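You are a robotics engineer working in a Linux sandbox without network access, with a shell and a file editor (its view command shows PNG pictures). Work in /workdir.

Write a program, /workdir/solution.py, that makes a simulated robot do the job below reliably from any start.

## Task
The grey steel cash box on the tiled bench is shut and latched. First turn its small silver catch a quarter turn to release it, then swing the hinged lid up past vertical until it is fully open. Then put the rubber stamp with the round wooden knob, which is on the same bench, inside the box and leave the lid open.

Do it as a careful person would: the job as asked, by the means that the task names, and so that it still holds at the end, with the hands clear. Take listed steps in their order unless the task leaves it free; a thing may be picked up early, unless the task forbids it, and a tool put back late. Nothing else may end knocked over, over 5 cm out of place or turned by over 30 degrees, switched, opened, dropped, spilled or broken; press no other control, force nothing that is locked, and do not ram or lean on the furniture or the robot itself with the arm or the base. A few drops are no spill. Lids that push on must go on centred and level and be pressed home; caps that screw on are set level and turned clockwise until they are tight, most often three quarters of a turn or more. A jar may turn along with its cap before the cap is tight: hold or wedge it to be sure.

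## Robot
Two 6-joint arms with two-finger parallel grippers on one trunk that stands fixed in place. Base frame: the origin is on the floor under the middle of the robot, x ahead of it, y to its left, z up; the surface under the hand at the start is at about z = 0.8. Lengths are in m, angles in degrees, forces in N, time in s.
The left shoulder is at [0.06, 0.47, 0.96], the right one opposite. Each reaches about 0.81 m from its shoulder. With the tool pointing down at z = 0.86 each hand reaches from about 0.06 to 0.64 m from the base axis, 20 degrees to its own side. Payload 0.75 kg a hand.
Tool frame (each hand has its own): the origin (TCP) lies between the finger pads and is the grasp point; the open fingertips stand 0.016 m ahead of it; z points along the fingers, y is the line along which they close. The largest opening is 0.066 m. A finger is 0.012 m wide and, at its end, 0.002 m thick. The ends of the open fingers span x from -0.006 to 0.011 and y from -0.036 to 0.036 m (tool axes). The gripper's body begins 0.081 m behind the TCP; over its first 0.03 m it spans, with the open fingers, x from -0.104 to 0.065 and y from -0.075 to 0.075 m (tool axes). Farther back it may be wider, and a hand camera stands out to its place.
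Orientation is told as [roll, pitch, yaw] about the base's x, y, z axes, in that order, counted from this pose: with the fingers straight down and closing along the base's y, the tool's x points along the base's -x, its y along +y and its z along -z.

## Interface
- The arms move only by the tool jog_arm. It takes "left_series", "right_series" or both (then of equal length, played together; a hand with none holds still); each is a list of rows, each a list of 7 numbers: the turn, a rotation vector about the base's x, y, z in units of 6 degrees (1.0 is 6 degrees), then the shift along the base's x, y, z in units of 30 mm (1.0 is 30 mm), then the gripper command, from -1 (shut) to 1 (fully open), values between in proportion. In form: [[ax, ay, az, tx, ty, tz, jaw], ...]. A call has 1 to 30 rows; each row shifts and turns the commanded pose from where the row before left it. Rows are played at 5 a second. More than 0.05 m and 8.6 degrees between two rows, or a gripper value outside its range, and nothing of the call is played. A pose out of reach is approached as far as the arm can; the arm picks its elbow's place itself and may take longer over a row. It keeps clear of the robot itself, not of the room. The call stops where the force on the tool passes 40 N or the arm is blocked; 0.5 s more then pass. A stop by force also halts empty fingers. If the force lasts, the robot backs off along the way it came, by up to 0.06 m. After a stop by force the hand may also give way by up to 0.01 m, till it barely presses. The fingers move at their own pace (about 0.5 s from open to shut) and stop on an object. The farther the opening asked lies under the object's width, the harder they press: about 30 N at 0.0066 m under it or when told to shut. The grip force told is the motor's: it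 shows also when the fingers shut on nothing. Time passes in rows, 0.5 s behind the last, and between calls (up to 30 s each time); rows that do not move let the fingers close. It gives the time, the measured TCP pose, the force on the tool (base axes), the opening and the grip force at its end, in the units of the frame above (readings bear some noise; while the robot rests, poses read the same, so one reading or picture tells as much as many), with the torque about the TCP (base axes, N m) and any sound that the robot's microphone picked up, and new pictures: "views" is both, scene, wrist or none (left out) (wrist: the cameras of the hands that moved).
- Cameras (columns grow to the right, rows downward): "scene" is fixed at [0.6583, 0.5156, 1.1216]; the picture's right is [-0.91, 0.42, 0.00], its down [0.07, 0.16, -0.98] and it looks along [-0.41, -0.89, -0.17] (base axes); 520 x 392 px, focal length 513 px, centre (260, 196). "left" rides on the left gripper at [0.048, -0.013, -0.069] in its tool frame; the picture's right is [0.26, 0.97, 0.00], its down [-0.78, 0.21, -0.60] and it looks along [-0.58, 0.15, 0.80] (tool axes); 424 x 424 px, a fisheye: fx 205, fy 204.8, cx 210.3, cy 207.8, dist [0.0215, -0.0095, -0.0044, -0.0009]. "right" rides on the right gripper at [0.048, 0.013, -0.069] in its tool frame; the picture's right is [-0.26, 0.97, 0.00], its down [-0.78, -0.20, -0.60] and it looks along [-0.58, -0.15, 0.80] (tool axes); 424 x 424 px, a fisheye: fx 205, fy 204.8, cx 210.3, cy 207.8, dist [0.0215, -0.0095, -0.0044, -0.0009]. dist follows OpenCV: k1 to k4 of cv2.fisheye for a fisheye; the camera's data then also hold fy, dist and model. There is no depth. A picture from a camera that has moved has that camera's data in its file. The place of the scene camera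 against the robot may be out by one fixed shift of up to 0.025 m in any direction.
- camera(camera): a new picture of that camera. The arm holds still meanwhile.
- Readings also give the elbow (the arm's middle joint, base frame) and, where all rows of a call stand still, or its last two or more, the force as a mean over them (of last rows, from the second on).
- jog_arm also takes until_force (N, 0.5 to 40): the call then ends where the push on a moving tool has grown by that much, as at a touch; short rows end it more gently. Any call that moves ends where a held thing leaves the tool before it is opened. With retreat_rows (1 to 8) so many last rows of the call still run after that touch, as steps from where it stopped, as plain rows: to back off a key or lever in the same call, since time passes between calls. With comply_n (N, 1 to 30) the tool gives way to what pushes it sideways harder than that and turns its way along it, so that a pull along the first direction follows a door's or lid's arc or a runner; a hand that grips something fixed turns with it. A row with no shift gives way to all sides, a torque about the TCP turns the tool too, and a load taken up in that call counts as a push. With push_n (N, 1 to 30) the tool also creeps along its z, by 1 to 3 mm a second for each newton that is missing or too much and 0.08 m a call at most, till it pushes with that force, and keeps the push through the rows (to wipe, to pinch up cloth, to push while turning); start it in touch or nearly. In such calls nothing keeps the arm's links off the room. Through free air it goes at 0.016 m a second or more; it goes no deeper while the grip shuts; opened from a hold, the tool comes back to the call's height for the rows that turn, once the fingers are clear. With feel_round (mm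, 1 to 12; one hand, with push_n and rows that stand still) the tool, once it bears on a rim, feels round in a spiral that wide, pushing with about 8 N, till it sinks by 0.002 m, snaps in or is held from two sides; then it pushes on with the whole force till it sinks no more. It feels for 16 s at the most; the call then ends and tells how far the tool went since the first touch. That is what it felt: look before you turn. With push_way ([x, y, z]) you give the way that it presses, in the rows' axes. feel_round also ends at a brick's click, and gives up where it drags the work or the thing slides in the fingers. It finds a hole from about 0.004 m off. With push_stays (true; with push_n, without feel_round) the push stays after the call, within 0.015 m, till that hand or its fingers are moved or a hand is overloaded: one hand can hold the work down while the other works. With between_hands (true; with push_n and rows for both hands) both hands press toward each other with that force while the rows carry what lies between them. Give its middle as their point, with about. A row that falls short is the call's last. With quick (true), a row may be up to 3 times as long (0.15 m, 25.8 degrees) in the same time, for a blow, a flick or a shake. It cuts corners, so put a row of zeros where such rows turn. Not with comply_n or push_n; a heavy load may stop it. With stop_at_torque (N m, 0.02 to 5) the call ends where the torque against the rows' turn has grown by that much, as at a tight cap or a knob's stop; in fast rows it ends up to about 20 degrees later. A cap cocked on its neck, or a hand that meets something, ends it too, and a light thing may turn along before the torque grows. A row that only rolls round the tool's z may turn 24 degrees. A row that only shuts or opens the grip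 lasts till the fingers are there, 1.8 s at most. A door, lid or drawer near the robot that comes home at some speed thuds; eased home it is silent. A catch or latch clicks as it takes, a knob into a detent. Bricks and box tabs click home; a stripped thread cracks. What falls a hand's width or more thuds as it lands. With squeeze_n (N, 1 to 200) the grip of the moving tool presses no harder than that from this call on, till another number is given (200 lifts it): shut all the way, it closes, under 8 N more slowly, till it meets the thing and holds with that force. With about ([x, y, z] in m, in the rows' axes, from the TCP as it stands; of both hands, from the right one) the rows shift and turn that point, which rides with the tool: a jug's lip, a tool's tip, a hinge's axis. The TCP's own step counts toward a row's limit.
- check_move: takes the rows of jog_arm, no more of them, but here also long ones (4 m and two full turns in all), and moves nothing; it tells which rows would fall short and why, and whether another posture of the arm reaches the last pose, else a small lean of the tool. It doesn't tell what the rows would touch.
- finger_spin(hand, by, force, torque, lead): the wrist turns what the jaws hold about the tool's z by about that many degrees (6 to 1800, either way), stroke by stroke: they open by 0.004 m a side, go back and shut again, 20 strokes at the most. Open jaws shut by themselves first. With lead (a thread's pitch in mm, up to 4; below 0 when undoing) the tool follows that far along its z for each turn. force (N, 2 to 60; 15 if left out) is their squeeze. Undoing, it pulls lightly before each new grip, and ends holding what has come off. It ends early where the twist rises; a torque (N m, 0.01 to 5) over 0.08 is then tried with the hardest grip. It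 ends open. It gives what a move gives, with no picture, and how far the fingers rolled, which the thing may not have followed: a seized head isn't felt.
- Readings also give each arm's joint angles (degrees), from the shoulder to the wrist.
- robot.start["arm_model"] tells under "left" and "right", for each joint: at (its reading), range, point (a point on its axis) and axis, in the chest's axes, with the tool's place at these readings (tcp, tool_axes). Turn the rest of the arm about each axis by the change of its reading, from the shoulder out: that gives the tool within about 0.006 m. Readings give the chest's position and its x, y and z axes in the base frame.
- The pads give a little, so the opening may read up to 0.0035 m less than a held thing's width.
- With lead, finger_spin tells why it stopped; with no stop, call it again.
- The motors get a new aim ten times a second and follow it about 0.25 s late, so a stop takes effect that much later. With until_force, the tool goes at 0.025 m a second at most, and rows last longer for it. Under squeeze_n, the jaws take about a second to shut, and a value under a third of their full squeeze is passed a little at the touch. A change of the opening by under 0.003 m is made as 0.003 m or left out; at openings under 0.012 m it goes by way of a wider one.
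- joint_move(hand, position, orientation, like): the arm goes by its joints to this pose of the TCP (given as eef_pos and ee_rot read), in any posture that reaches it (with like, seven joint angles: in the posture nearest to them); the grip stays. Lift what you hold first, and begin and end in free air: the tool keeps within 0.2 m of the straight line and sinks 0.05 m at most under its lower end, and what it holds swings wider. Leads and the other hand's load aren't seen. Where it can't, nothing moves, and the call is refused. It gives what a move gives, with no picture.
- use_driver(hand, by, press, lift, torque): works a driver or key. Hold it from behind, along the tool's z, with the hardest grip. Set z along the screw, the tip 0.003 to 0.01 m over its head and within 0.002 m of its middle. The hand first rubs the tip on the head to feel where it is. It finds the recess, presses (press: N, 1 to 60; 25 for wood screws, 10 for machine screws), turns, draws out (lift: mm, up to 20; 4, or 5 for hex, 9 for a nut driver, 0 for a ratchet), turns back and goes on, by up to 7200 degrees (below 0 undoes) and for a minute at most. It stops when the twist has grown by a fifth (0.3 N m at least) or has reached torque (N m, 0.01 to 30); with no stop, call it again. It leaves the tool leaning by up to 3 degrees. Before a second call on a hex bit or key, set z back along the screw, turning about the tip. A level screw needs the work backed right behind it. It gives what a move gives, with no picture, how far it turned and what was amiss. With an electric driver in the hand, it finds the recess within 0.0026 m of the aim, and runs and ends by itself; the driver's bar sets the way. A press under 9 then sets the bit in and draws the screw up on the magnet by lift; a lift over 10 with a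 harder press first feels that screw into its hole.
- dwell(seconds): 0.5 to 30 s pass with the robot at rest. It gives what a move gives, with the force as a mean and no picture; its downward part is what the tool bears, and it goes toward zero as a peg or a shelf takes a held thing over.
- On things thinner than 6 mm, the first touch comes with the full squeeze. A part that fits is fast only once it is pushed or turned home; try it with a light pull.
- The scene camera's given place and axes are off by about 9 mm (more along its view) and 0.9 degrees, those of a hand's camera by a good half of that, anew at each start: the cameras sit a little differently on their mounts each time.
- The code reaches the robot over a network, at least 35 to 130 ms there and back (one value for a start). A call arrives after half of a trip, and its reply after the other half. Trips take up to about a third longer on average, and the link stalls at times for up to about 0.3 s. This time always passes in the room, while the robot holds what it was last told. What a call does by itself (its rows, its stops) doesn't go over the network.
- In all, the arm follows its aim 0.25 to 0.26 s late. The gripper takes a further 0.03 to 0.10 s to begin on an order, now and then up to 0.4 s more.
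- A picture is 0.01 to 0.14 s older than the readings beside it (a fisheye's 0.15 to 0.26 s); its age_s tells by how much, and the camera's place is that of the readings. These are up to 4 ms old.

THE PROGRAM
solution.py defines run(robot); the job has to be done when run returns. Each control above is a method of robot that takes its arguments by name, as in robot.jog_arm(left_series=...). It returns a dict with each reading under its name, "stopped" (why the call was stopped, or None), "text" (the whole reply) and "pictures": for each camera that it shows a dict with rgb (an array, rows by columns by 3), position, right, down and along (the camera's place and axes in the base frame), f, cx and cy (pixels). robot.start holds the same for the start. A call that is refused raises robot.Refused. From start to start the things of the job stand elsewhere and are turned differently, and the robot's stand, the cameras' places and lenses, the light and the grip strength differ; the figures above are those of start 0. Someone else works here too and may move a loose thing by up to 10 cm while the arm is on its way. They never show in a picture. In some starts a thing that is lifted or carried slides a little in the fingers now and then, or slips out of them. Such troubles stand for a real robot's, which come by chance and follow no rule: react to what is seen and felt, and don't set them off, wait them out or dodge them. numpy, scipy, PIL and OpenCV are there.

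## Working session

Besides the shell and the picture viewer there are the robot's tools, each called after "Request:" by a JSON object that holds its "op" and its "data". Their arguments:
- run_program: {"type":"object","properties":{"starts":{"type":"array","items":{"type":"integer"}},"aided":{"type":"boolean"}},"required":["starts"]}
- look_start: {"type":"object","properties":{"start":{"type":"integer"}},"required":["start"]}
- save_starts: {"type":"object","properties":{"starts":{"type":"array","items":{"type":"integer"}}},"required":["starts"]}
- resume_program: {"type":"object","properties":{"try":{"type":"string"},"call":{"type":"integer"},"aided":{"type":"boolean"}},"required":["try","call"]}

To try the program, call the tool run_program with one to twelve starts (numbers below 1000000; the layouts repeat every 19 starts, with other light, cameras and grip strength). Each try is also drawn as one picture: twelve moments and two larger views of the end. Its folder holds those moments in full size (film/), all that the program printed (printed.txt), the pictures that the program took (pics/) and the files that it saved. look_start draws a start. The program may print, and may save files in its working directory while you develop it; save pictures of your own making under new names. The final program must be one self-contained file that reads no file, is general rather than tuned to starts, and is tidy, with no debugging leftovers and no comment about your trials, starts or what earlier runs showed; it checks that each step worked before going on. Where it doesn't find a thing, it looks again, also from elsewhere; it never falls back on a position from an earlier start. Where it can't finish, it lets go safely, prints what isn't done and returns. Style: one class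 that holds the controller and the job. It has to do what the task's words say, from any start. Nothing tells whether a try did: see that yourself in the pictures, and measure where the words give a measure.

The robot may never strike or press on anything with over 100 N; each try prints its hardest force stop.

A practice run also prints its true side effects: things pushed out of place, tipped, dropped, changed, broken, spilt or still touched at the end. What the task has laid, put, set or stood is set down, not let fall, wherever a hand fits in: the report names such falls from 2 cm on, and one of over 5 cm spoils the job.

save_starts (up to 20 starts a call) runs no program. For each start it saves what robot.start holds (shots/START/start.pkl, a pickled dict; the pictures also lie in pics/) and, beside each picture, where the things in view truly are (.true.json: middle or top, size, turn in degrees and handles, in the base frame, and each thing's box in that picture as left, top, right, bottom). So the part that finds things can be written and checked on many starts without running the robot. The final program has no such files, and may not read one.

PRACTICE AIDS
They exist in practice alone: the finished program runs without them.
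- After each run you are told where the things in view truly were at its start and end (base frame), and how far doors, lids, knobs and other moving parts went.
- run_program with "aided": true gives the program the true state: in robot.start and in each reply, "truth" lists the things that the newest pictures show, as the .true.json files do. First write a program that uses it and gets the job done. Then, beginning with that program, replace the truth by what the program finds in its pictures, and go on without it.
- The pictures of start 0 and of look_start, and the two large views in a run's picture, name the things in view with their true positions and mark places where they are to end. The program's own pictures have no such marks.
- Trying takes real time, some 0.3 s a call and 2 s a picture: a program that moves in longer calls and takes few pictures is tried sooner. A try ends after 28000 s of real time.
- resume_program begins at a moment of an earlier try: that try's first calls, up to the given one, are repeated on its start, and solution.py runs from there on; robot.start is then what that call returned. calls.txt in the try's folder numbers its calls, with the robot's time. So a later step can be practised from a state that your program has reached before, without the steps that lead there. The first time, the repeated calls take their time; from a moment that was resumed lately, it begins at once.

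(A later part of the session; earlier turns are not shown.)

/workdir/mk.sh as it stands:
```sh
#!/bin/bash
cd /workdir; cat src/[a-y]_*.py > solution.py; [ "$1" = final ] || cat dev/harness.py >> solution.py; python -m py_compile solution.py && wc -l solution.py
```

```bash
cd /workdir && ./mk.sh && wc -l src/*.py dev/harness.py solution.py && cat src/a_head.py
```

```text
1440 solution.py
   349 src/a_head.py
   439 src/b_see.py
   204 src/c_move.py
   138 src/d_plan.py
   240 src/e_job.py
     4 src/f_run.py
    66 dev/harness.py
  1440 solution.py
  2880 total
"""Unlatch the cash box, swing its lid fully open and put the rubber stamp inside.

The hand cameras are calibrated on the robot's own fingers. The box is found by
fitting its edges and the stamp by fitting its outline, anew before each touch.
Lengths are in m and angles in degrees, except in the estimator (radians).
"""
from contextlib import suppress
from functools import lru_cache, partial
from itertools import product
from types import SimpleNamespace

import cv2
import numpy as np
from scipy.ndimage import gaussian_filter1d, maximum_filter
from scipy.spatial.distance import cdist
from scipy.spatial.transform import Rotation

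X, Y, Z = np.eye(3)

# The workplace: the bench with what lies flat on it, the robot's platform and trunk, the goods at the far side.
BENCH, CARTON = 0.8, 0.625
WORK_LOW, WORK_HIGH = np.array([0.2, -0.55]), np.array([0.67, 0.35])
FIXED_BLOCKS = {"bench": ([-0.3, -1.0, 0.5], [1.2, 1.0, BENCH + 0.016]),
                "platform": ([-0.3, -0.7, 0.5], [0.17, 0.7, 0.84]),
                "trunk": ([-0.3, -0.12, 0.5], [0.08, 0.12, 1.5]),
                "carton": ([CARTON, -0.45, 0.5], [1.2, -0.05, 0.94]),
                "goods": ([0.68, -1.0, 0.5], [1.2, 1.0, 0.95])}

# Viewpoints for a search: hand, place looked at, distance, lean and swing.
BOX_VIEWS = [("left", (0.44, 0.03), 0.42, 25, 0), ("right", (0.44, 0.0), 0.42, 25, 0),
             ("left", (0.48, 0.1), 0.36, 15, 30), ("right", (0.38, -0.12), 0.36, 15, -30),
             ("left", (0.34, 0.0), 0.38, 15, -15), ("left", (0.44, 0.22), 0.4, 10, 0)]
STAMP_VIEWS = [("right", (0.42, -0.25), 0.36, 15, 0), ("right", (0.38, -0.08), 0.34, 15, 0),
               ("left", (0.4, 0.15), 0.36, 15, 0), ("right", (0.54, -0.3), 0.32, 20, 0),
               ("right", (0.32, -0.4), 0.32, 10, 0), ("left", (0.54, 0.0), 0.32, 30, 0)]

# The arms. Joints: waist, shoulder, elbow, forearm roll, wrist bend, wrist roll.
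SIDE = {"left": 1, "right": -1}
OTHER = {"left": "right", "right": "left"}
SHOULDER = {hand: np.array([0.06, 0.47 * side, 0.96]) for hand, side in SIDE.items()}
UPPER_ARM, FOREARM, HAND_LENGTH, ELBOW_OFFSET = 0.3059, 0.3, 0.1997, 11.3
JOINT_LOW = np.array([-150, -95, 33, -125, 18, -165])
JOINT_HIGH = np.array([150, 64, 150, 125, 118, 165])
DEAD_BAND = np.array([0.15, 1.3, 0.45, 0.25, 0.35, 0.3])
PARKED = {hand: np.array([-20 * side, -35, 125, 0, 65, 0]) for hand, side in SIDE.items()}
STILL = np.zeros(6)
MAX_GAP = 0.066
TIPS = np.array([0.0027, 0.0, 0.016])
POSE_SPREAD = np.array([0.0035] * 3 + [0.05] * 3)
MOUNT_SPREAD = np.array([0.005] * 3 + [0.008] * 3)
SLOT = {"left": slice(3, 9), "right": slice(9, 15)}

# The cash box in its own frame: origin under its middle, x to its front, z up.
BOX_X, BOX_Y, RIM, LID_TOP, WALL = 0.0745, 0.1, 0.063, 0.067, 0.002
TAB_X, TAB_Y = 0.0927, 0.0247
HINGE = np.array([-0.0767, 0.0, RIM])
PIVOT = np.array([0.083, 0.064, 0.0])
LID_OPEN, CATCH_OPEN = 100, 90

# The stamp in its own frame: origin under its block, z up through the knob.
KNOB = np.array([0.0, 0.0, 0.061])
KNOB_RADIUS = 0.015
STAMP_MIDDLE = np.array([0.0, 0.0, 0.036])
RESTING_SPREAD = np.array([0.1, 0.1, 0.005, 0.06, 0.06, 10])
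STAMP_SPHERES = np.array([[-0.018, 0, 0.014, 0.019], [0.018, 0, 0.014, 0.019], [0, 0, 0.04, 0.012], [*KNOB, 0.017]])
HELD_SPREAD = np.array([0.005] * 3 + [0.2] * 3)

# How the hand works: its openings, its press on the catch (N), and the lid angles that the fingers pass through.
CATCH_GAP, FORK_GAP, KNOB_GAP = 0.024, 0.036, 0.052
CATCH_PRESSES = (15, 11, 8)
FORK_BELOW, LID_AJAR = -2, 13
LID_ARC = np.r_[0:14:1.5, 16:85:3, 85:LID_OPEN + 2]

# The distances from its goal at which the hand takes a fresh look.
CATCH_STOPS = (0.05, 0.035, 0.022)
FORK_STOPS = (0.073, 0.061, 0.049, 0.037, 0.025)
KNOB_STOPS = (0.09, 0.065, 0.045)
PLACE_ABOVE = 0.095

# Spots on the box's floor with their costs, and the cost of passing the stamp on by way of the bench.
BOX_SPOTS = [(200 * np.hypot(x - 0.005, y), np.array([x, y, WALL]))
             for x in (0.005, -0.018, 0.024) for y in (0, -0.025, 0.025, -0.048, 0.048)]
RELAY_COST = 55

# How many steps, repeated ones included, are tried before the job is given up.
MAX_STEPS = 16


def sin(deg):
    return np.sin(np.radians(deg))


def cos(deg):
    return np.cos(np.radians(deg))


def ry(deg):
    c, s = cos(deg), sin(deg)
    return np.array([[c, 0, s], [0, 1, 0], [-s, 0, c]])


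def rz(deg):
    c, s = cos(deg), sin(deg)
    return np.array([[c, -s, 0], [s, c, 0], [0, 0, 1]])


def turn(vector):
    return cv2.Rodrigues(np.asarray(vector, float))[0]


def turn_between(start, end):
    return Rotation.from_matrix(end @ start.T).as_rotvec()


def unit(vectors):
    return vectors / (np.linalg.norm(vectors, axis=-1, keepdims=True) + 1e-12)


def wrap(deg):
    return (deg + 180) % 360 - 180


def bearing(vector):
    return np.degrees(np.arctan2(vector[1], vector[0]))


def leaning(heading, lean):
    """The direction that leans from straight down toward a heading."""
    return rz(heading) @ [sin(lean), 0, -cos(lean)]


def tool_axes(aim, closing):
    """The tool's axes with the fingers along aim, closing as near as may be along closing."""
    y = unit(closing - aim * (closing @ aim))
    return np.column_stack([np.cross(y, aim), y, aim])


def forward(hand, joints):
    """The elbow, the wrist, the TCP and the tool's axes at these joint angles."""
    waist, shoulder, elbow, roll, bend, spin = joints
    lower = rz(waist) @ ry(shoulder + elbow)
    axes = lower @ rz(roll) @ ry(bend) @ rz(spin)
    at_elbow = SHOULDER[hand] + UPPER_ARM * rz(waist) @ ry(shoulder + ELBOW_OFFSET)[:, 2]
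    at_wrist = at_elbow + FOREARM * lower[:, 2]
    return at_elbow, at_wrist, at_wrist + HAND_LENGTH * axes[:, 2], axes


def inverse(hand, tcp, axes):
    """The joint angles for a pose; a pose too far away gives the stretched arm."""
    wrist = tcp - HAND_LENGTH * axes[:, 2] - SHOULDER[hand]
    fold = (wrist @ wrist - UPPER_ARM ** 2 - FOREARM ** 2) / (2 * UPPER_ARM * FOREARM)
    fold = np.degrees(np.arccos(np.clip(fold, -1, 1)))
    slope = (bearing([wrist[2], np.hypot(*wrist[:2])])
             - bearing([UPPER_ARM + FOREARM * cos(fold), FOREARM * sin(fold)]))
    rest = (rz(bearing(wrist)) @ ry(slope + fold)).T @ axes
    return np.array([bearing(wrist), slope - ELBOW_OFFSET, fold + ELBOW_OFFSET, bearing(rest[:, 2]),
                     np.degrees(np.arccos(np.clip(rest[2, 2], -1, 1))),
                     bearing([-rest[2, 0], rest[2, 1]])])


def strain(joints):
    """How awkward a posture is; infinite where it is too near the arm's limits."""
    if (joints < JOINT_LOW).any() or (joints > JOINT_HIGH).any():
        return np.inf
    return (0.08 * abs(joints[3]) + 0.4 * max(0, 60 - joints[2]) + 1.5 * max(0, 47 - joints[2])
            + 0.3 * max(0, 35 - joints[4]) + 0.1 * max(0, abs(joints[5]) - 130))


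def rows_between(start, end, step):
    """Rows of jog_arm, without the gripper's value, that lead from one pose to another."""
    rotation, shift = np.degrees(turn_between(start[1], end[1])), end[0] - start[0]
    count = int(np.ceil(max(np.linalg.norm(rotation) / 7, np.linalg.norm(shift) / step, 1)))
    return [np.concatenate([rotation / 6, shift / 0.03]) / count] * count


def finger_section(gap, depth):
    """The corners of a finger's cross-section, so far behind its tip (tool frame)."""
    xs = -0.0021 - 0.362 * depth, 0.0076 + 0.203 * depth
    ys = gap / 2 + 0.1 * depth, gap / 2 + 0.002 + 0.432 * min(depth, 0.05)
    return np.array([[x, y, TIPS[2] - depth] for x in xs for y in ys])


@lru_cache(maxsize=None)
def hand_spheres(gap):
    """Spheres (x, y, z, radius) that fill the gripper, in the tool frame."""
    spheres = [[x, y, -0.097, 0.019] for x in (-0.014, 0.014) for y in np.linspace(-0.06, 0.06, 6)]
    spheres += [[0.047, y, z, 0.02] for y in (-0.015, 0.015) for z in (-0.08, -0.1)]
    spheres += [[x, 0, z, 0.027] for x in (-0.05, -0.08) for z in (-0.105, -0.135)]
    spheres += [[0, 0, z, 0.04] for z in (-0.135, -0.165, -0.2)]
    for depth in (0.002, 0.009, 0.018, 0.029, 0.042, 0.057, 0.075):
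        corners = finger_section(gap, depth)
        (x0, y0, z), (x1, y1, _) = corners[0], corners[3]
        radius = (y1 - y0) / 2 + 0.001
        spheres += [[x, side * (y0 + y1) / 2, z, radius]
                    for x in np.linspace(x0 + radius, x1 - radius, 3) for side in (1, -1)]
    return np.array(spheres)


def block(low, high, axes=np.eye(3), origin=np.zeros(3)):
    """A cuboid as its middle, axes and half sizes."""
    low, high = np.array(low, float), np.array(high, float)
    return origin + axes @ (low + high) / 2, axes, (high - low) / 2


def block_corners(cuboid):
    middle, axes, half = cuboid
    return middle + (np.array(list(product((-1, 1), repeat=3))) * half) @ axes.T


def box_blocks(lid, catch):
    """The parts of the box in its own frame, with lid and catch at these angles."""
    back, front, swing = HINGE[0] + BOX_X, BOX_X - HINGE[0], ry(-lid)
    parts = {
        "body": block([-BOX_X, -BOX_Y, 0], [BOX_X, BOX_Y, RIM if lid else LID_TOP]),
        "tab": block([front, -TAB_Y, 0], [TAB_X - HINGE[0], TAB_Y, LID_TOP - RIM], swing, HINGE),
        "tongue": block([-0.027, -0.0048, 0.068], [0.0085, 0.0048, 0.071], rz(catch), PIVOT),
        "wing": block([-0.0146, -0.0018, 0.071], [0.0078, 0.0018, 0.0843], rz(catch), PIVOT),
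        "bracket": block([-0.0085, -0.008, 0.045], [0.007, 0.008, 0.06], origin=PIVOT)}
    if lid:
        parts["lid"] = block([-back, -BOX_Y, 0], [front, BOX_Y, LID_TOP - RIM], swing, HINGE)
    return parts


def edge_samples(cuboid, spacing, eye):
    """Points along a cuboid's edges, with the edges' directions.

    A face seen almost edge-on gives only its near edge, and edges in the bench's shadow give few points.
    """
    middle, axes, half = cuboid
    points, directions = [], []
    for axis, a, b in product(range(3), (-1, 1), (-1, 1)):
        sides = np.roll([0.0, a, b], axis)
        on_bench = middle[2] + sides[2] * half[2] < 0.001
        count = int(2 * half[axis] / (3 * spacing if on_bench else spacing))
        local = (sides + np.outer((2 * np.arange(count) + 1) / max(count, 1) - 1, np.eye(3)[axis])) * half
        sight = (eye - middle) @ axes - local
        widths = 2 * np.delete(half, axis)[::-1] * unit(np.delete(sight * sides, axis, 1))
        local = local[(widths.min(1) > 0) | (widths.max(1) > 0.03 * np.linalg.norm(sight, axis=1))]
        points.append(middle + local @ axes.T)
        directions.append(np.tile(axes[:, axis], (len(local), 1)))
    return np.concatenate(points), np.concatenate(directions)


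def in_sight(points, eye, cuboids):
    """Which of the points no cuboid hides from the eye."""
    seen = np.ones(len(points), bool)
    for middle, axes, half in cuboids:
        start, way = (points - middle) @ axes, (eye - points) @ axes + 1e-12
        near, far = (-half + 1e-4 - start) / way, (half - 1e-4 - start) / way
        seen &= np.minimum(near, far).max(1).clip(0) >= np.maximum(near, far).min(1).clip(None, 1)
    return seen


def stamp_hulls():
    """Point sets whose convex hulls make up the stamp: block, neck and knob."""
    def rings(profile):
        return np.array([[r * cos(a), r * sin(a), z] for z, r in profile for a in range(0, 360, 24)])
    ball = [(KNOB[2] + KNOB_RADIUS * sin(a), KNOB_RADIUS * cos(a)) for a in range(-30, 91, 20)]
    return [block_corners(block([-0.0295, -0.014, 0.004], [0.0295, 0.014, 0.015])),
            rings([(0.015, 0.006), (0.036, 0.006)]), rings([(0.036, 0.006)] + ball)]


STAMP_HULLS = stamp_hulls()
STAMP_POINTS = np.concatenate(STAMP_HULLS + [STAMP_HULLS[0][::2] * [1, 1, 0]])
STAMP_RESTS = [np.eye(3), ry(90) @ rz(90), ry(106)]
REST_HEIGHTS = [((STAMP_MIDDLE - STAMP_POINTS) @ axes[2]).max() for axes in STAMP_RESTS]
UPRIGHT = 0


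def project(lens, points):
    """Fisheye pixels of points in the camera's frame."""
    radius = np.hypot(points[..., 0], points[..., 1]) + 1e-12
    angle = np.arctan2(radius, points[..., 2])
    bent = angle * np.polyval(lens.bend, np.minimum(angle, 1.4) ** 2)
    return points[..., :2] * (bent / radius)[..., None] * lens.focus + lens.centre


def pixel_rays(lens, shape):
    """The direction of each pixel in the camera's frame."""
    flat = (np.dstack(np.meshgrid(np.arange(shape[1]), np.arange(shape[0]))) - lens.centre) / lens.focus
    angles = np.linspace(0, 1.4, 200)
    angle = np.interp(np.linalg.norm(flat, axis=2), angles * np.polyval(lens.bend, angles ** 2), angles)
    return np.dstack([unit(flat) * np.sin(angle)[..., None], np.cos(angle)])


def sample(image, pixels, outside=0):
    if not pixels.size:
        return np.zeros(pixels.shape[:2] + image.shape[2:])
    pixels = pixels.astype(np.float32)
    return cv2.remap(image, pixels[..., 0], pixels[..., 1], cv2.INTER_LINEAR, borderValue=outside)


def fill_hull(image, pixels):
    cv2.fillConvexPoly(image, cv2.convexHull(np.round(pixels * 16).astype(np.int32)), 1, shift=4)


def grow(mask, pixels):
    shape = cv2.getStructuringElement(cv2.MORPH_ELLIPSE, (2 * pixels + 1,) * 2)
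    return cv2.dilate(mask.astype(np.uint8), shape) > 0


def match_edges(view, hidden, points, directions, reach):
    """For model edge points (camera frame): the picture's edge nearby, its normal and its weight."""
    pixels = project(view.lens, points)
    along = unit(project(view.lens, points + 1e-4 * directions) - pixels)
    normal = along[:, ::-1] * [1, -1]
    lines = pixels[:, None] + np.arange(-reach - 2, reach + 3)[:, None] * normal[:, None]
    profile = sum(sample(view.colour, lines + k * along[:, None]) for k in (-1.3, 0, 1.3)) / 3
    slope = np.linalg.norm(profile[:, 2:] - profile[:, :-2], axis=2) / 3.46
    before, here, after = slope[:, :-2], slope[:, 1:-1], slope[:, 2:]
    offset = np.arange(-reach, reach + 1) + np.clip(
        0.5 * (before - after) / np.minimum(before - 2 * here + after, -1e-6), -0.5, 0.5)
    covered = sample(hidden, lines[:, 2:-2], 1) > 0
    strength = np.where((here >= before) & (here > after) & ~covered, here, 0)
    appeal = np.minimum(strength, 0.04 + 0.2 * strength) * np.exp(-(offset / (0.9 * reach)) ** 2)
    best = np.arange(len(points)), appeal.argmax(1)
    return SimpleNamespace(pixels=pixels + offset[best][:, None] * normal, normal=normal, miss=offset[best],
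                           weight=np.clip(strength[best] / 0.025, 0, 1) ** 2 * ~covered[:, reach],
                           seen=~covered[:, reach])


def fit_edges(view, hidden, place, start, mean, cov, reaches, noise):
    """Fit a model to a picture's edges, under a prior.

    place(x) gives the model's edge points and directions in the camera's frame. The result holds
    the parameters, and the picture's own information about them as a quadratic form.
    """
    x, prior = start.copy(), np.linalg.inv(cov)
    for reach in reaches:
        match = match_edges(view, hidden, *place(x), reach)

        def misses(at):
            return ((project(view.lens, place(at)[0]) - match.pixels) * match.normal).sum(1)

        miss = misses(x)
        jacobian = np.column_stack([(misses(x + 1e-6 * d) - miss) / 1e-6 for d in np.eye(len(x))])
        step = np.zeros(len(x))
        for _ in range(4):
            weight = match.weight / (1 + ((miss + jacobian @ step) / (0.25 * reach)) ** 2) / noise ** 2
            info, pull = jacobian.T @ (jacobian * weight[:, None]), -jacobian.T @ (weight * miss)
            step = np.linalg.solve(info + prior, pull + prior @ (mean - x))
        x += step
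    return SimpleNamespace(x=x, info=info, pull=pull - info @ step)


def edge_support(view, hidden, points, directions):
    """How many model edge points lie on an edge of the picture, and how many are in view."""
    match = match_edges(view, hidden, points, directions, 3)
    return (match.weight * np.exp(-(match.miss / 1.5) ** 4)).sum(), match.seen.sum()
```

```bash
cd /workdir && cat src/b_see.py
```

```text
class CashBoxJob:
    """The controller of both arms and the job that they do."""

    def __init__(self, robot):
        self.robot = robot
        self.now = robot.start
        self.gap = {hand: min(self.now[hand + "_finger_gap"], MAX_GAP) for hand in SIDE}
        self.lag = {hand: np.zeros(6) for hand in SIDE}
        self.mount = {hand: (np.zeros(6), np.diag(MOUNT_SPREAD ** 2)) for hand in SIDE}
        self.last_posture = {hand: self.joints(hand) for hand in SIDE}
        # The estimate: the box's x, y and yaw, then each tool's true shift and turn from its readings.
        self.state = np.zeros(15)
        self.cov = np.diag(np.concatenate([[1, 1, 1], POSE_SPREAD, POSE_SPREAD]) ** 2)
        self.box_known = False
        self.lid = self.catch = 0
        self.stamp = self.held = None
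        self.placed = False
        self.random = np.random.default_rng(0)

    # ---------------------------------------------------------------- where things are

    def reading(self, hand):
        """The TCP and the tool's axes as the motors tell them."""
        axes = Rotation.from_euler("xyz", self.now[hand + "_ee_rot"], degrees=True).as_matrix()
        return np.array(self.now[hand + "_eef_pos"]), axes @ np.diag([-1.0, 1.0, -1.0])

    def joints(self, hand):
        return inverse(hand, *self.reading(hand))

    def corrected(self, hand, tcp, axes):
        error = self.state[SLOT[hand]]
        return tcp + error[:3], turn(error[3:]) @ axes

    def pose(self, hand):
        """The TCP and the tool's axes as they truly are, by the estimate."""
        return self.corrected(hand, *self.reading(hand))

    def joints_for(self, hand, tcp, axes):
        error = self.state[SLOT[hand]]
        return inverse(hand, tcp - error[:3], turn(-error[3:]) @ axes)

    def box_frame(self, place=None):
        x, y, yaw = self.state[:3] if place is None else place
        return np.array([x, y, BENCH]), rz(np.degrees(yaw))

    def on_box(self, point):
        origin, axes = self.box_frame()
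        return origin + axes @ point

    # ---------------------------------------------------------------- cameras

    def mounting(self, hand, error=None):
        """The camera's place and axes in the tool frame."""
        error, side = self.mount[hand][0] if error is None else error, SIDE[hand]
        axes = tool_axes(unit(np.array([-0.577, 0.153 * side, 0.8022])), np.array([-0.775, 0.205 * side, -0.597]))
        return np.array([0.048, -0.013 * side, -0.07]) + error[:3], turn(error[3:]) @ axes

    def camera(self, view, error=None):
        """The camera's place and axes in the base frame."""
        error = self.state[SLOT[view.hand]] if error is None else error
        tool = turn(error[3:]) @ view.axes
        return view.tcp + error[:3] + tool @ view.mount[0], tool @ view.mount[1]

    def pixels_of(self, view, points):
        eye, axes = self.camera(view)
        return project(view.lens, (points - eye) @ axes)

    def ground_of(self, view, height):
        """Where each pixel's ray meets the level so high above the bench."""
        eye, axes = self.camera(view)
        rays = view.rays @ axes.T
        return eye + rays * ((BENCH + height - eye[2]) / np.minimum(rays[..., 2:], -1e-3))

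    def calibrate(self, view):
        """Refine the camera's mounting from the edges of the fingers in its picture."""
        points, directions = [], []
        for corner, depths in ((3, np.linspace(0.002, 0.03, 12)), (0, np.linspace(0.003, 0.05, 12))):
            line = np.array([finger_section(view.gap, depth)[corner] for depth in depths])
            points += list(line)
            directions += [unit(line[-1] - line[0])] * len(line)
        points += [[x, view.gap / 2, TIPS[2]] for x in np.linspace(0.001, 0.0045, 4)]
        directions += [X] * 4
        points, directions = (np.concatenate([a, np.multiply(a, [1, -1, 1])]) for a in (points, directions))

        def place(error):
            eye, axes = self.mounting(view.hand, error)
            return (points - eye) @ axes, directions @ axes

        free = np.zeros(view.colour.shape[:2], np.float32)
        mean, cov = self.mount[view.hand]
        starts = [mean] + list(self.random.multivariate_normal(mean, cov, 6))
        fits = [fit_edges(view, free, place, x, mean, cov, (24, 14, 8, 4, 3, 3), 0.8) for x in starts]
        support = [edge_support(view, free, *place(fit.x))[0] for fit in fits]
        if max(support) > 0.7 * len(points):
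            fit = fits[int(np.argmax(support))]
            self.mount[view.hand] = fit.x, np.linalg.inv(np.linalg.inv(cov) + fit.info)

    def read_picture(self, hand, calibrate=False):
        """Prepare the hand's newest picture: even out the light, mask the fingers, mark what is wooden."""
        picture = self.now["pictures"][hand]
        lens = SimpleNamespace(focus=np.array([picture["f"], picture["fy"]]), bend=[*picture["dist"][::-1], 1],
                               centre=np.array([picture["cx"], picture["cy"]]))
        rgb = cv2.GaussianBlur(picture["rgb"].astype(np.float32), (0, 0), 0.7)
        tcp, axes = self.reading(hand)
        view = SimpleNamespace(hand=hand, tcp=tcp, axes=axes, lens=lens, rays=pixel_rays(lens, rgb.shape),
                               gap=self.now[hand + "_finger_gap"], mount=self.mounting(hand))
        self.age_estimate(hand)

        in_lens = view.rays[..., 2] > cos(57.5)
        ground = self.ground_of(view, 0)[..., :2]
        on_bench = in_lens & (ground > WORK_LOW - [0, 0.1]).all(2) & (ground < WORK_HIGH + 0.1).all(2)
        colours = rgb[on_bench if on_bench.sum() > 3000 else in_lens]
        brightness = colours.min(1)
        low, high = np.percentile(brightness, [80, 94])
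        view.colour = rgb / np.median(colours[(brightness >= low) & (brightness <= high)], 0).clip(40)

        if calibrate:
            self.calibrate(view)
            view.mount = self.mounting(hand)
        hidden = (~in_lens).astype(np.uint8)
        hidden[[0, -1]] = hidden[:, [0, -1]] = 1
        depths = np.linspace(0, 0.09, 19)
        for side, near, far in [(side, *pair) for side in (1, -1) for pair in zip(depths, depths[1:])]:
            piece = np.concatenate([finger_section(view.gap, near), finger_section(view.gap, far)])
            piece[[2, 3, 6, 7], 0] += 0.003 * (near > 0.04)
            fill_hull(hidden, project(lens, (piece * [1, side, 1] - view.mount[0]) @ view.mount[1]))
        view.hidden = grow(hidden, 3)

        red, green, blue = np.moveaxis(cv2.GaussianBlur(view.colour, (0, 0), 0.8), 2, 0)
        warmth = (red - blue) / (red + green + blue + 0.15)
        view.wood = (warmth > 0.115) & (green > blue) & (green > 0.4 * red) & ~view.hidden
        view.hidden_from_box = (view.hidden | grow(view.wood, 3)).astype(np.float32)
        return view

    def age_estimate(self, hand):
        """The tool's error changes with the arm's posture: forget it as far as the arm has moved."""
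        posture = self.joints(hand)
        change = np.linalg.norm(wrap(posture - self.last_posture[hand]) * [1, 1, 1, 1, 1, 0.25]) + 4
        self.last_posture[hand] = posture
        keep, spread = np.ones(15), np.zeros(15)
        keep[SLOT[hand]], spread[SLOT[hand]] = np.exp(-0.5 * (change / 90) ** 2), POSE_SPREAD
        self.state = self.state * keep
        self.cov = self.cov * np.outer(keep, keep) + np.diag(spread ** 2 * (1 - keep ** 2))

    # ---------------------------------------------------------------- seeing the box

    def box_edges(self, view, x, parts, names):
        """A function that puts the visible edges of the named parts into the camera's frame."""
        spacing = {"body": 0.006, "lid": 0.008, "tab": 0.0045, "tongue": 0.0031, "wing": 0.0031}
        origin, axes = self.box_frame(x[:3])
        eye = (self.camera(view, x[3:])[0] - origin) @ axes
        points, directions = map(np.concatenate, zip(*[edge_samples(parts[n], spacing[n], eye) for n in names]))
        seen = in_sight(points, eye, parts.values())
        tab_middle, tab_axes, tab_half = parts["tab"]
        from_seam = (points - tab_middle) @ tab_axes + tab_half * X
        seen &= (abs(from_seam) > [1e-4, TAB_Y, 0.0021]).any(1)
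        if "lid" in parts:
            seen &= abs(from_seam[:, 0] + 2 * BOX_X) > 1e-4
        points, directions = points[seen], directions[seen]

        def place(at):
            (origin, axes), (eye, camera) = self.box_frame(at[:3]), self.camera(view, at[3:])
            return (points @ axes.T + origin - eye) @ camera, directions @ axes.T @ camera

        return place

    def support(self, view, x, names, lid=None, catch=None):
        """The share of the named parts' visible edges that the picture bears out, and their number."""
        parts = box_blocks(self.lid if lid is None else lid, self.catch if catch is None else catch)
        hits, count = edge_support(view, view.hidden_from_box, *self.box_edges(view, x, parts, names)(x))
        return hits / (count + 4), count

    def box_guesses(self, view):
        """Places (x, y, yaw) where something grey fills the box's footprint and has edges round its top."""
        cell = 0.004
        xs, ys = (np.arange(low - 0.12, high + 0.12, cell) for low, high in zip(WORK_LOW, WORK_HIGH))
        grid = np.dstack(np.meshgrid(xs, ys, [BENCH], indexing="ij"))
        foot, top = self.pixels_of(view, grid + Z * 0.004), self.pixels_of(view, grid + Z * RIM)
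        brightness = view.colour.mean(2)
        grey = np.clip((0.88 - brightness) / 0.08, 0, 2) * (np.ptp(view.colour, axis=2) < 0.3 * brightness + 0.04) - 1
        grey[view.hidden_from_box > 0] = 0
        filled = np.minimum(sample(grey, foot), sample(grey, top))
        filled[grid[..., 0] < WORK_LOW[0]] = -1
        slopes = np.dstack(np.gradient(sample(brightness, top)))
        slopes[grow(sample(view.hidden_from_box, top, 1), 1)] = 0
        span = np.arange(-36, 37) * cell
        offsets = np.dstack(np.meshgrid(span, span, [0], indexing="ij"))

        def mean_over(image, region):
            kernel = (region / region.sum()).astype(np.float32)
            return cv2.filter2D(image.astype(np.float32), -1, kernel, borderType=cv2.BORDER_CONSTANT)

        yaws, scores = np.arange(0, 180, 5), []
        for yaw in yaws:
            beyond = abs(offsets @ rz(yaw))[..., :2] - [BOX_X, BOX_Y]
            across = abs(slopes @ rz(yaw)[:2, :2])
            score = mean_over(filled, beyond.max(2) < 0) - 0.3 * mean_over(filled, abs(beyond.max(2) - 0.012) < 0.012)
            for axis in (0, 1):
                edges = np.clip((across[..., axis] - 2 * across[..., 1 - axis]) / 0.04, 0, 1)
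                side = (abs(beyond[..., axis]) < cell) & (beyond[..., 1 - axis] < 0)
                score += 0.7 * mean_over(cv2.dilate(edges, np.ones((3, 3))), side)
            scores.append(score)
        scores = np.array(scores)
        tops = (scores == maximum_filter(scores, (5, 7, 7), mode=("wrap", "nearest", "nearest"))) & (scores > 0.6)
        best = sorted(np.argwhere(tops), key=lambda index: -scores[tuple(index)])[:8]
        return [[xs[i], ys[j], np.radians(yaws[k])] for k, i, j in best]

    def fit_box(self, view, start, reaches):
        """Fit the box to a picture from a first guess, which binds its place only loosely."""
        names = ["body", "tab"] + ["lid"] * bool(self.lid)
        slot, parts = SLOT[view.hand], box_blocks(self.lid, self.catch)
        mean, cov = np.concatenate([start[:3], self.state[slot]]), np.diag([0.03 ** 2] * 2 + [0.3 ** 2] * 7)
        cov[3:, 3:] = self.cov[slot, slot]
        fit = SimpleNamespace(x=np.array(start, float))
        for stage in (reaches, (3, 3)):
            place = self.box_edges(view, fit.x, parts, names)
            fit = fit_edges(view, view.hidden_from_box, place, fit.x, mean, cov, stage, 2.0)
        fit.share, fit.count = self.support(view, fit.x, names)
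        fit.score = fit.share - 0.004 * (fit.x - mean) @ np.linalg.solve(cov, fit.x - mean)
        if not self.plausible(view, fit):
            fit.score = 0
        return fit

    def plausible(self, view, fit):
        """Whether a fit is near the box's last place or, at first sight, on the bench, well in view and grey."""
        if self.box_known:
            shift = fit.x[:3] - self.state[:3]
            return fit.count > 25 and np.linalg.norm(shift[:2]) < 0.16 and np.cos(shift[2]) > 0.7
        (origin, axes), (eye, camera) = self.box_frame(fit.x[:3]), self.camera(view, fit.x[3:])
        top = np.dstack(np.meshgrid(*np.linspace(-0.85, 0.85, 12) * [[BOX_X], [BOX_Y]], [LID_TOP]))
        brightness = sample(view.colour.mean(2), project(view.lens, (origin + top @ axes.T - eye) @ camera))
        self.last_grey = np.median(brightness)
        return fit.count > 100 and origin[0] > WORK_LOW[0] + 0.05 and 0.3 < np.median(brightness) < 0.92

    def front_evidence(self, view, x):
        """How well tab and catch show at the side taken for the front."""
        return self.support(view, x, ["tab"])[0] + self.support(view, x, ["tongue", "wing"])[0]

    def search_box(self, view):
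        """The best fit of the box: near its last place, else anywhere in the picture; None if there is no guess."""
        slot, fits = SLOT[view.hand], []
        error = self.state[slot]

        def best():
            return max(fits, key=lambda fit: fit.score, default=None)

        def scatter(x, count):
            spread = np.concatenate([[0.012, 0.012, 0.04], np.sqrt(self.cov.diagonal()[slot]) / 2])
            return [self.fit_box(view, start, (12, 8, 5)) for start in self.random.normal(x, spread, (count, 9))]

        if self.box_known:
            last = np.concatenate([self.state[:3], error])
            fits += [self.fit_box(view, last, reaches) for reaches in ((5,), (12, 8, 5))] + scatter(last, 6)
        if not fits or best().score < 0.84:
            for guess, half_turn in product(self.box_guesses(view), (0, np.pi)):
                if not self.box_known or np.cos(guess[2] + half_turn - self.state[2]) > 0.6:
                    fits.append(self.fit_box(view, np.concatenate([guess + half_turn * Z, error]), (14, 10, 7, 4)))
            for rank in (0, 1, 2, 0, 0)[:len(fits)]:
                fits += scatter(sorted(fits, key=lambda fit: -fit.score)[rank].x, 6)
        if self.box_known or not fits:
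            return best()
        both = [best(), self.fit_box(view, best().x + np.pi * np.eye(9)[2], (5,))]
        evidence = [self.front_evidence(view, fit.x) for fit in both]
        self.last_evidence = evidence
        return both[int(np.argmax(evidence))] if abs(evidence[0] - evidence[1]) > 0.25 else None

    def see_box(self, view):
        """Find the box in a picture and update the estimate; tells whether it was found."""
        return self.adopt(view, self.search_box(view))

    def adopt(self, view, fit):
        """Update the estimate by a fit of the box, if it is a good one."""
        self.last_fit = fit
        if fit is None or fit.score < (0.63 if self.lid else 0.7):
            return False
        used = np.r_[0:3, SLOT[view.hand]]
        fit.x[2] = self.state[2] + np.radians(wrap(np.degrees(fit.x[2] - self.state[2])))
        if not self.box_known or not self.fuse(fit, used, 25):
            self.state[:3] = fit.x[:3]
            self.loosen_box(0.1, 60)
            self.fuse(fit, used, np.inf)
        self.box_known = True
        return True

    def fuse(self, fit, used, limit):
        """Merge a fit into the estimate, unless the two disagree by more than the limit."""
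        prior = np.linalg.inv(self.cov)
        info, pull, off = prior.copy(), np.zeros(15), fit.x - self.state[used]
        info[np.ix_(used, used)] += fit.info
        pull[used] = fit.pull + fit.info @ off
        step = np.linalg.solve(info, pull)
        rest = step[used] - off
        if step @ prior @ step + rest @ fit.info @ rest - 2 * fit.pull @ rest > limit:
            return False
        self.state, self.cov = self.state + step, np.linalg.inv(info)
        self.cov = (self.cov + self.cov.T) / 2
        return True

    def loosen_box(self, shift, angle):
        self.cov[:3, :3] += np.diag([shift, shift, np.radians(angle)]) ** 2

    def measure(self, view, x, part, angles):
        """The angle of the lid or the catch that fits the picture best, or None where none fits."""
        names, shares = ["lid", "tab"] if part == "lid" else ["tongue", "wing"], []
        for angle in angles:
            place = self.box_edges(view, x, box_blocks(**{"lid": self.lid, "catch": self.catch, part: angle}), names)

            def shifted(shift):
                return place(x + np.pad(shift, (3, 3)))

            fit = fit_edges(view, view.hidden_from_box, shifted, np.zeros(3), np.zeros(3),
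                            np.eye(3) * 0.0012 ** 2, (4, 3), 1.0)
            hits, count = edge_support(view, view.hidden_from_box, *shifted(fit.x))
            shares.append(hits / max(count + 4, 30))
        shares = self.last_shares = gaussian_filter1d(shares, 1.0)
        return angles[int(np.argmax(shares))] if max(shares) > (0.6 if part == "lid" else 0.5) else None

    def see_catch(self, view):
        """Find the box and measure how far its catch is turned; tells whether that worked."""
        fit = self.search_box(view)
        angle = self.measure(view, fit.x, "catch", range(-9, 103, 3)) if self.adopt(view, fit) else None
        if angle is not None:
            self.catch = np.clip(angle, 0, CATCH_OPEN)
        return angle is not None

    def see_lid(self, view):
        """Find the box and measure how far its lid is open; tells whether the picture showed that clearly."""
        before, self.lid = self.lid, LID_OPEN
        fit = self.search_box(view)
        self.lid = self.measure(view, fit.x, "lid", range(70, 110, 2)) or 0
        fit = self.search_box(view)
        if (self.lid or self.support(view, fit.x, ["tab"])[0] > 0.5) and self.adopt(view, fit):
            return True
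        self.lid = before
        return False

    def lid_follows(self, view):
        """Whether the picture shows the lid a little way off the rim, and not the whole box tipped up."""
        x, shares = self.state[np.r_[0:3, SLOT[view.hand]]], []
        for angle in range(3, LID_AJAR + 5):
            self.lid = angle
            shares.append(self.fit_box(view, x, (6, 4)).share)
        self.lid = 0
        self.last_shares = shares
        return max(shares) > 0.52

    # ---------------------------------------------------------------- seeing the stamp

    def wood_before_goods(self, view):
        """The wooden pixels without the goods at the bench's far side, which are as brown as the stamp."""
        ahead = self.ground_of(view, 0)[..., 0]
        patches = cv2.connectedComponents(view.wood.astype(np.uint8))[1]
        endless = patches[view.wood & (grow(view.hidden, 2) | (ahead > CARTON + 0.2))]
        return view.wood & ~(np.isin(patches, endless) & (ahead > CARTON - 0.005))

    def stamp_score(self, view, origin, axes):
        """How well the stamp's outline at this pose and the wood about it cover each other, from 0 to 1."""
        hulls = [self.pixels_of(view, origin + hull @ axes.T) for hull in STAMP_HULLS]
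        every = np.concatenate(hulls)
        margin = 0.4 * np.ptp(every, axis=0).max()
        low, high = (every.min(0) - margin).clip(0).astype(int), (every.max(0) + margin).clip(0).astype(int)
        window = np.s_[low[1]:high[1], low[0]:high[0]]
        sure = view.stamp_wood[window]
        if not sure.any():
            return 0
        outline = np.zeros(sure.shape, np.uint8)
        for hull in hulls:
            fill_hull(outline, hull - low)
        inside = outline > 0
        area, shown, filled, surely_filled, outside = map(np.count_nonzero, (
            inside, inside & ~view.hidden[window], inside & view.wood[window], inside & sure, sure & ~inside))
        return min(filled, 3 * surely_filled) / (max(shown, 0.7 * area, 40) + outside)

    def fit_stamp(self, view, origin, axes, spread):
        """The score and the pose of the best fit near a pose; spread is the likely shift and turn from it."""
        middle = origin + axes @ STAMP_MIDDLE
        steps = np.diag([1.0, 1, 0, 10, 10, 40])
        steps[2, :3] = 1.5 * unit(middle - self.camera(view)[0])

        def pose(x):
            turned = turn(x[3:]) @ axes
            return middle + x[:3] - turned @ STAMP_MIDDLE, turned

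        def merit(x):
            return self.stamp_score(view, *pose(x)) - 0.02 * ((x / spread) ** 2).sum()

        best, size = np.zeros(6), 0.008
        score = merit(best)
        while size > 0.0004:
            before = score
            for step in np.concatenate([steps, -steps]):
                value = merit(best + size * step)
                if value > score:
                    score, best = value, best + size * step
            if score < before + 0.001:
                size /= 2
        return score, *pose(best)

    def stamp_guesses(self, view):
        """Ways of resting and places of the stamp's middle: as last seen, and for each patch of wood on the bench."""
        if self.stamp is not None:
            yield self.stamp.rest, (self.stamp.origin + self.stamp.axes @ STAMP_MIDDLE)[:2]
        eye, camera = self.camera(view)
        _, _, stats, centres = cv2.connectedComponentsWithStats(grow(view.stamp_wood, 1).astype(np.uint8))
        for area, (column, row) in zip(stats[1:, cv2.CC_STAT_AREA], centres[1:].astype(int)):
            ray = camera @ view.rays[row, column]
            for rest, height in enumerate(REST_HEIGHTS):
                distance = (BENCH + height - eye[2]) / min(ray[2], -1e-3)
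                place = (eye + distance * ray)[:2]
                on_bench = (place > WORK_LOW - 0.03).all() and (place < WORK_HIGH).all()
                if on_bench and 0.0005 < area * (distance / view.lens.focus[0]) ** 2 < 0.008:
                    yield rest, place

    def see_stamp(self, view):
        """Find the stamp on the bench or in the box, standing or lying; tells whether it was found."""
        view.stamp_wood = self.wood_before_goods(view)
        likely, found = UPRIGHT if self.stamp is None else self.stamp.rest, []
        for rest, place in self.stamp_guesses(view):
            turned = [rz(yaw) @ STAMP_RESTS[rest] for yaw in range(0, 360, 20)]
            poses = [(np.append(place, BENCH + REST_HEIGHTS[rest]) - axes @ STAMP_MIDDLE, axes) for axes in turned]
            start = max(poses, key=lambda pose: self.stamp_score(view, *pose))
            score, origin, axes = self.fit_stamp(view, *start, RESTING_SPREAD)
            found.append(SimpleNamespace(score=score - 0.04 * (rest != likely), origin=origin, axes=axes, rest=rest))
        best = max(found, key=lambda stamp: stamp.score, default=None)
        if best is None or best.score < 0.62:
            return False
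        self.stamp = best
        return True

    def see_held_stamp(self, view):
        """Measure how the stamp sits in the fingers, since it may slide there."""
        tcp, axes = self.pose(view.hand)
        view.stamp_wood = view.wood
        score, origin, turned = self.fit_stamp(view, tcp + axes @ self.held[0], axes @ self.held[1], HELD_SPREAD)
        self.last_score = score
        if score > 0.7:
            self.held = (origin - tcp) @ axes, axes.T @ turned
```

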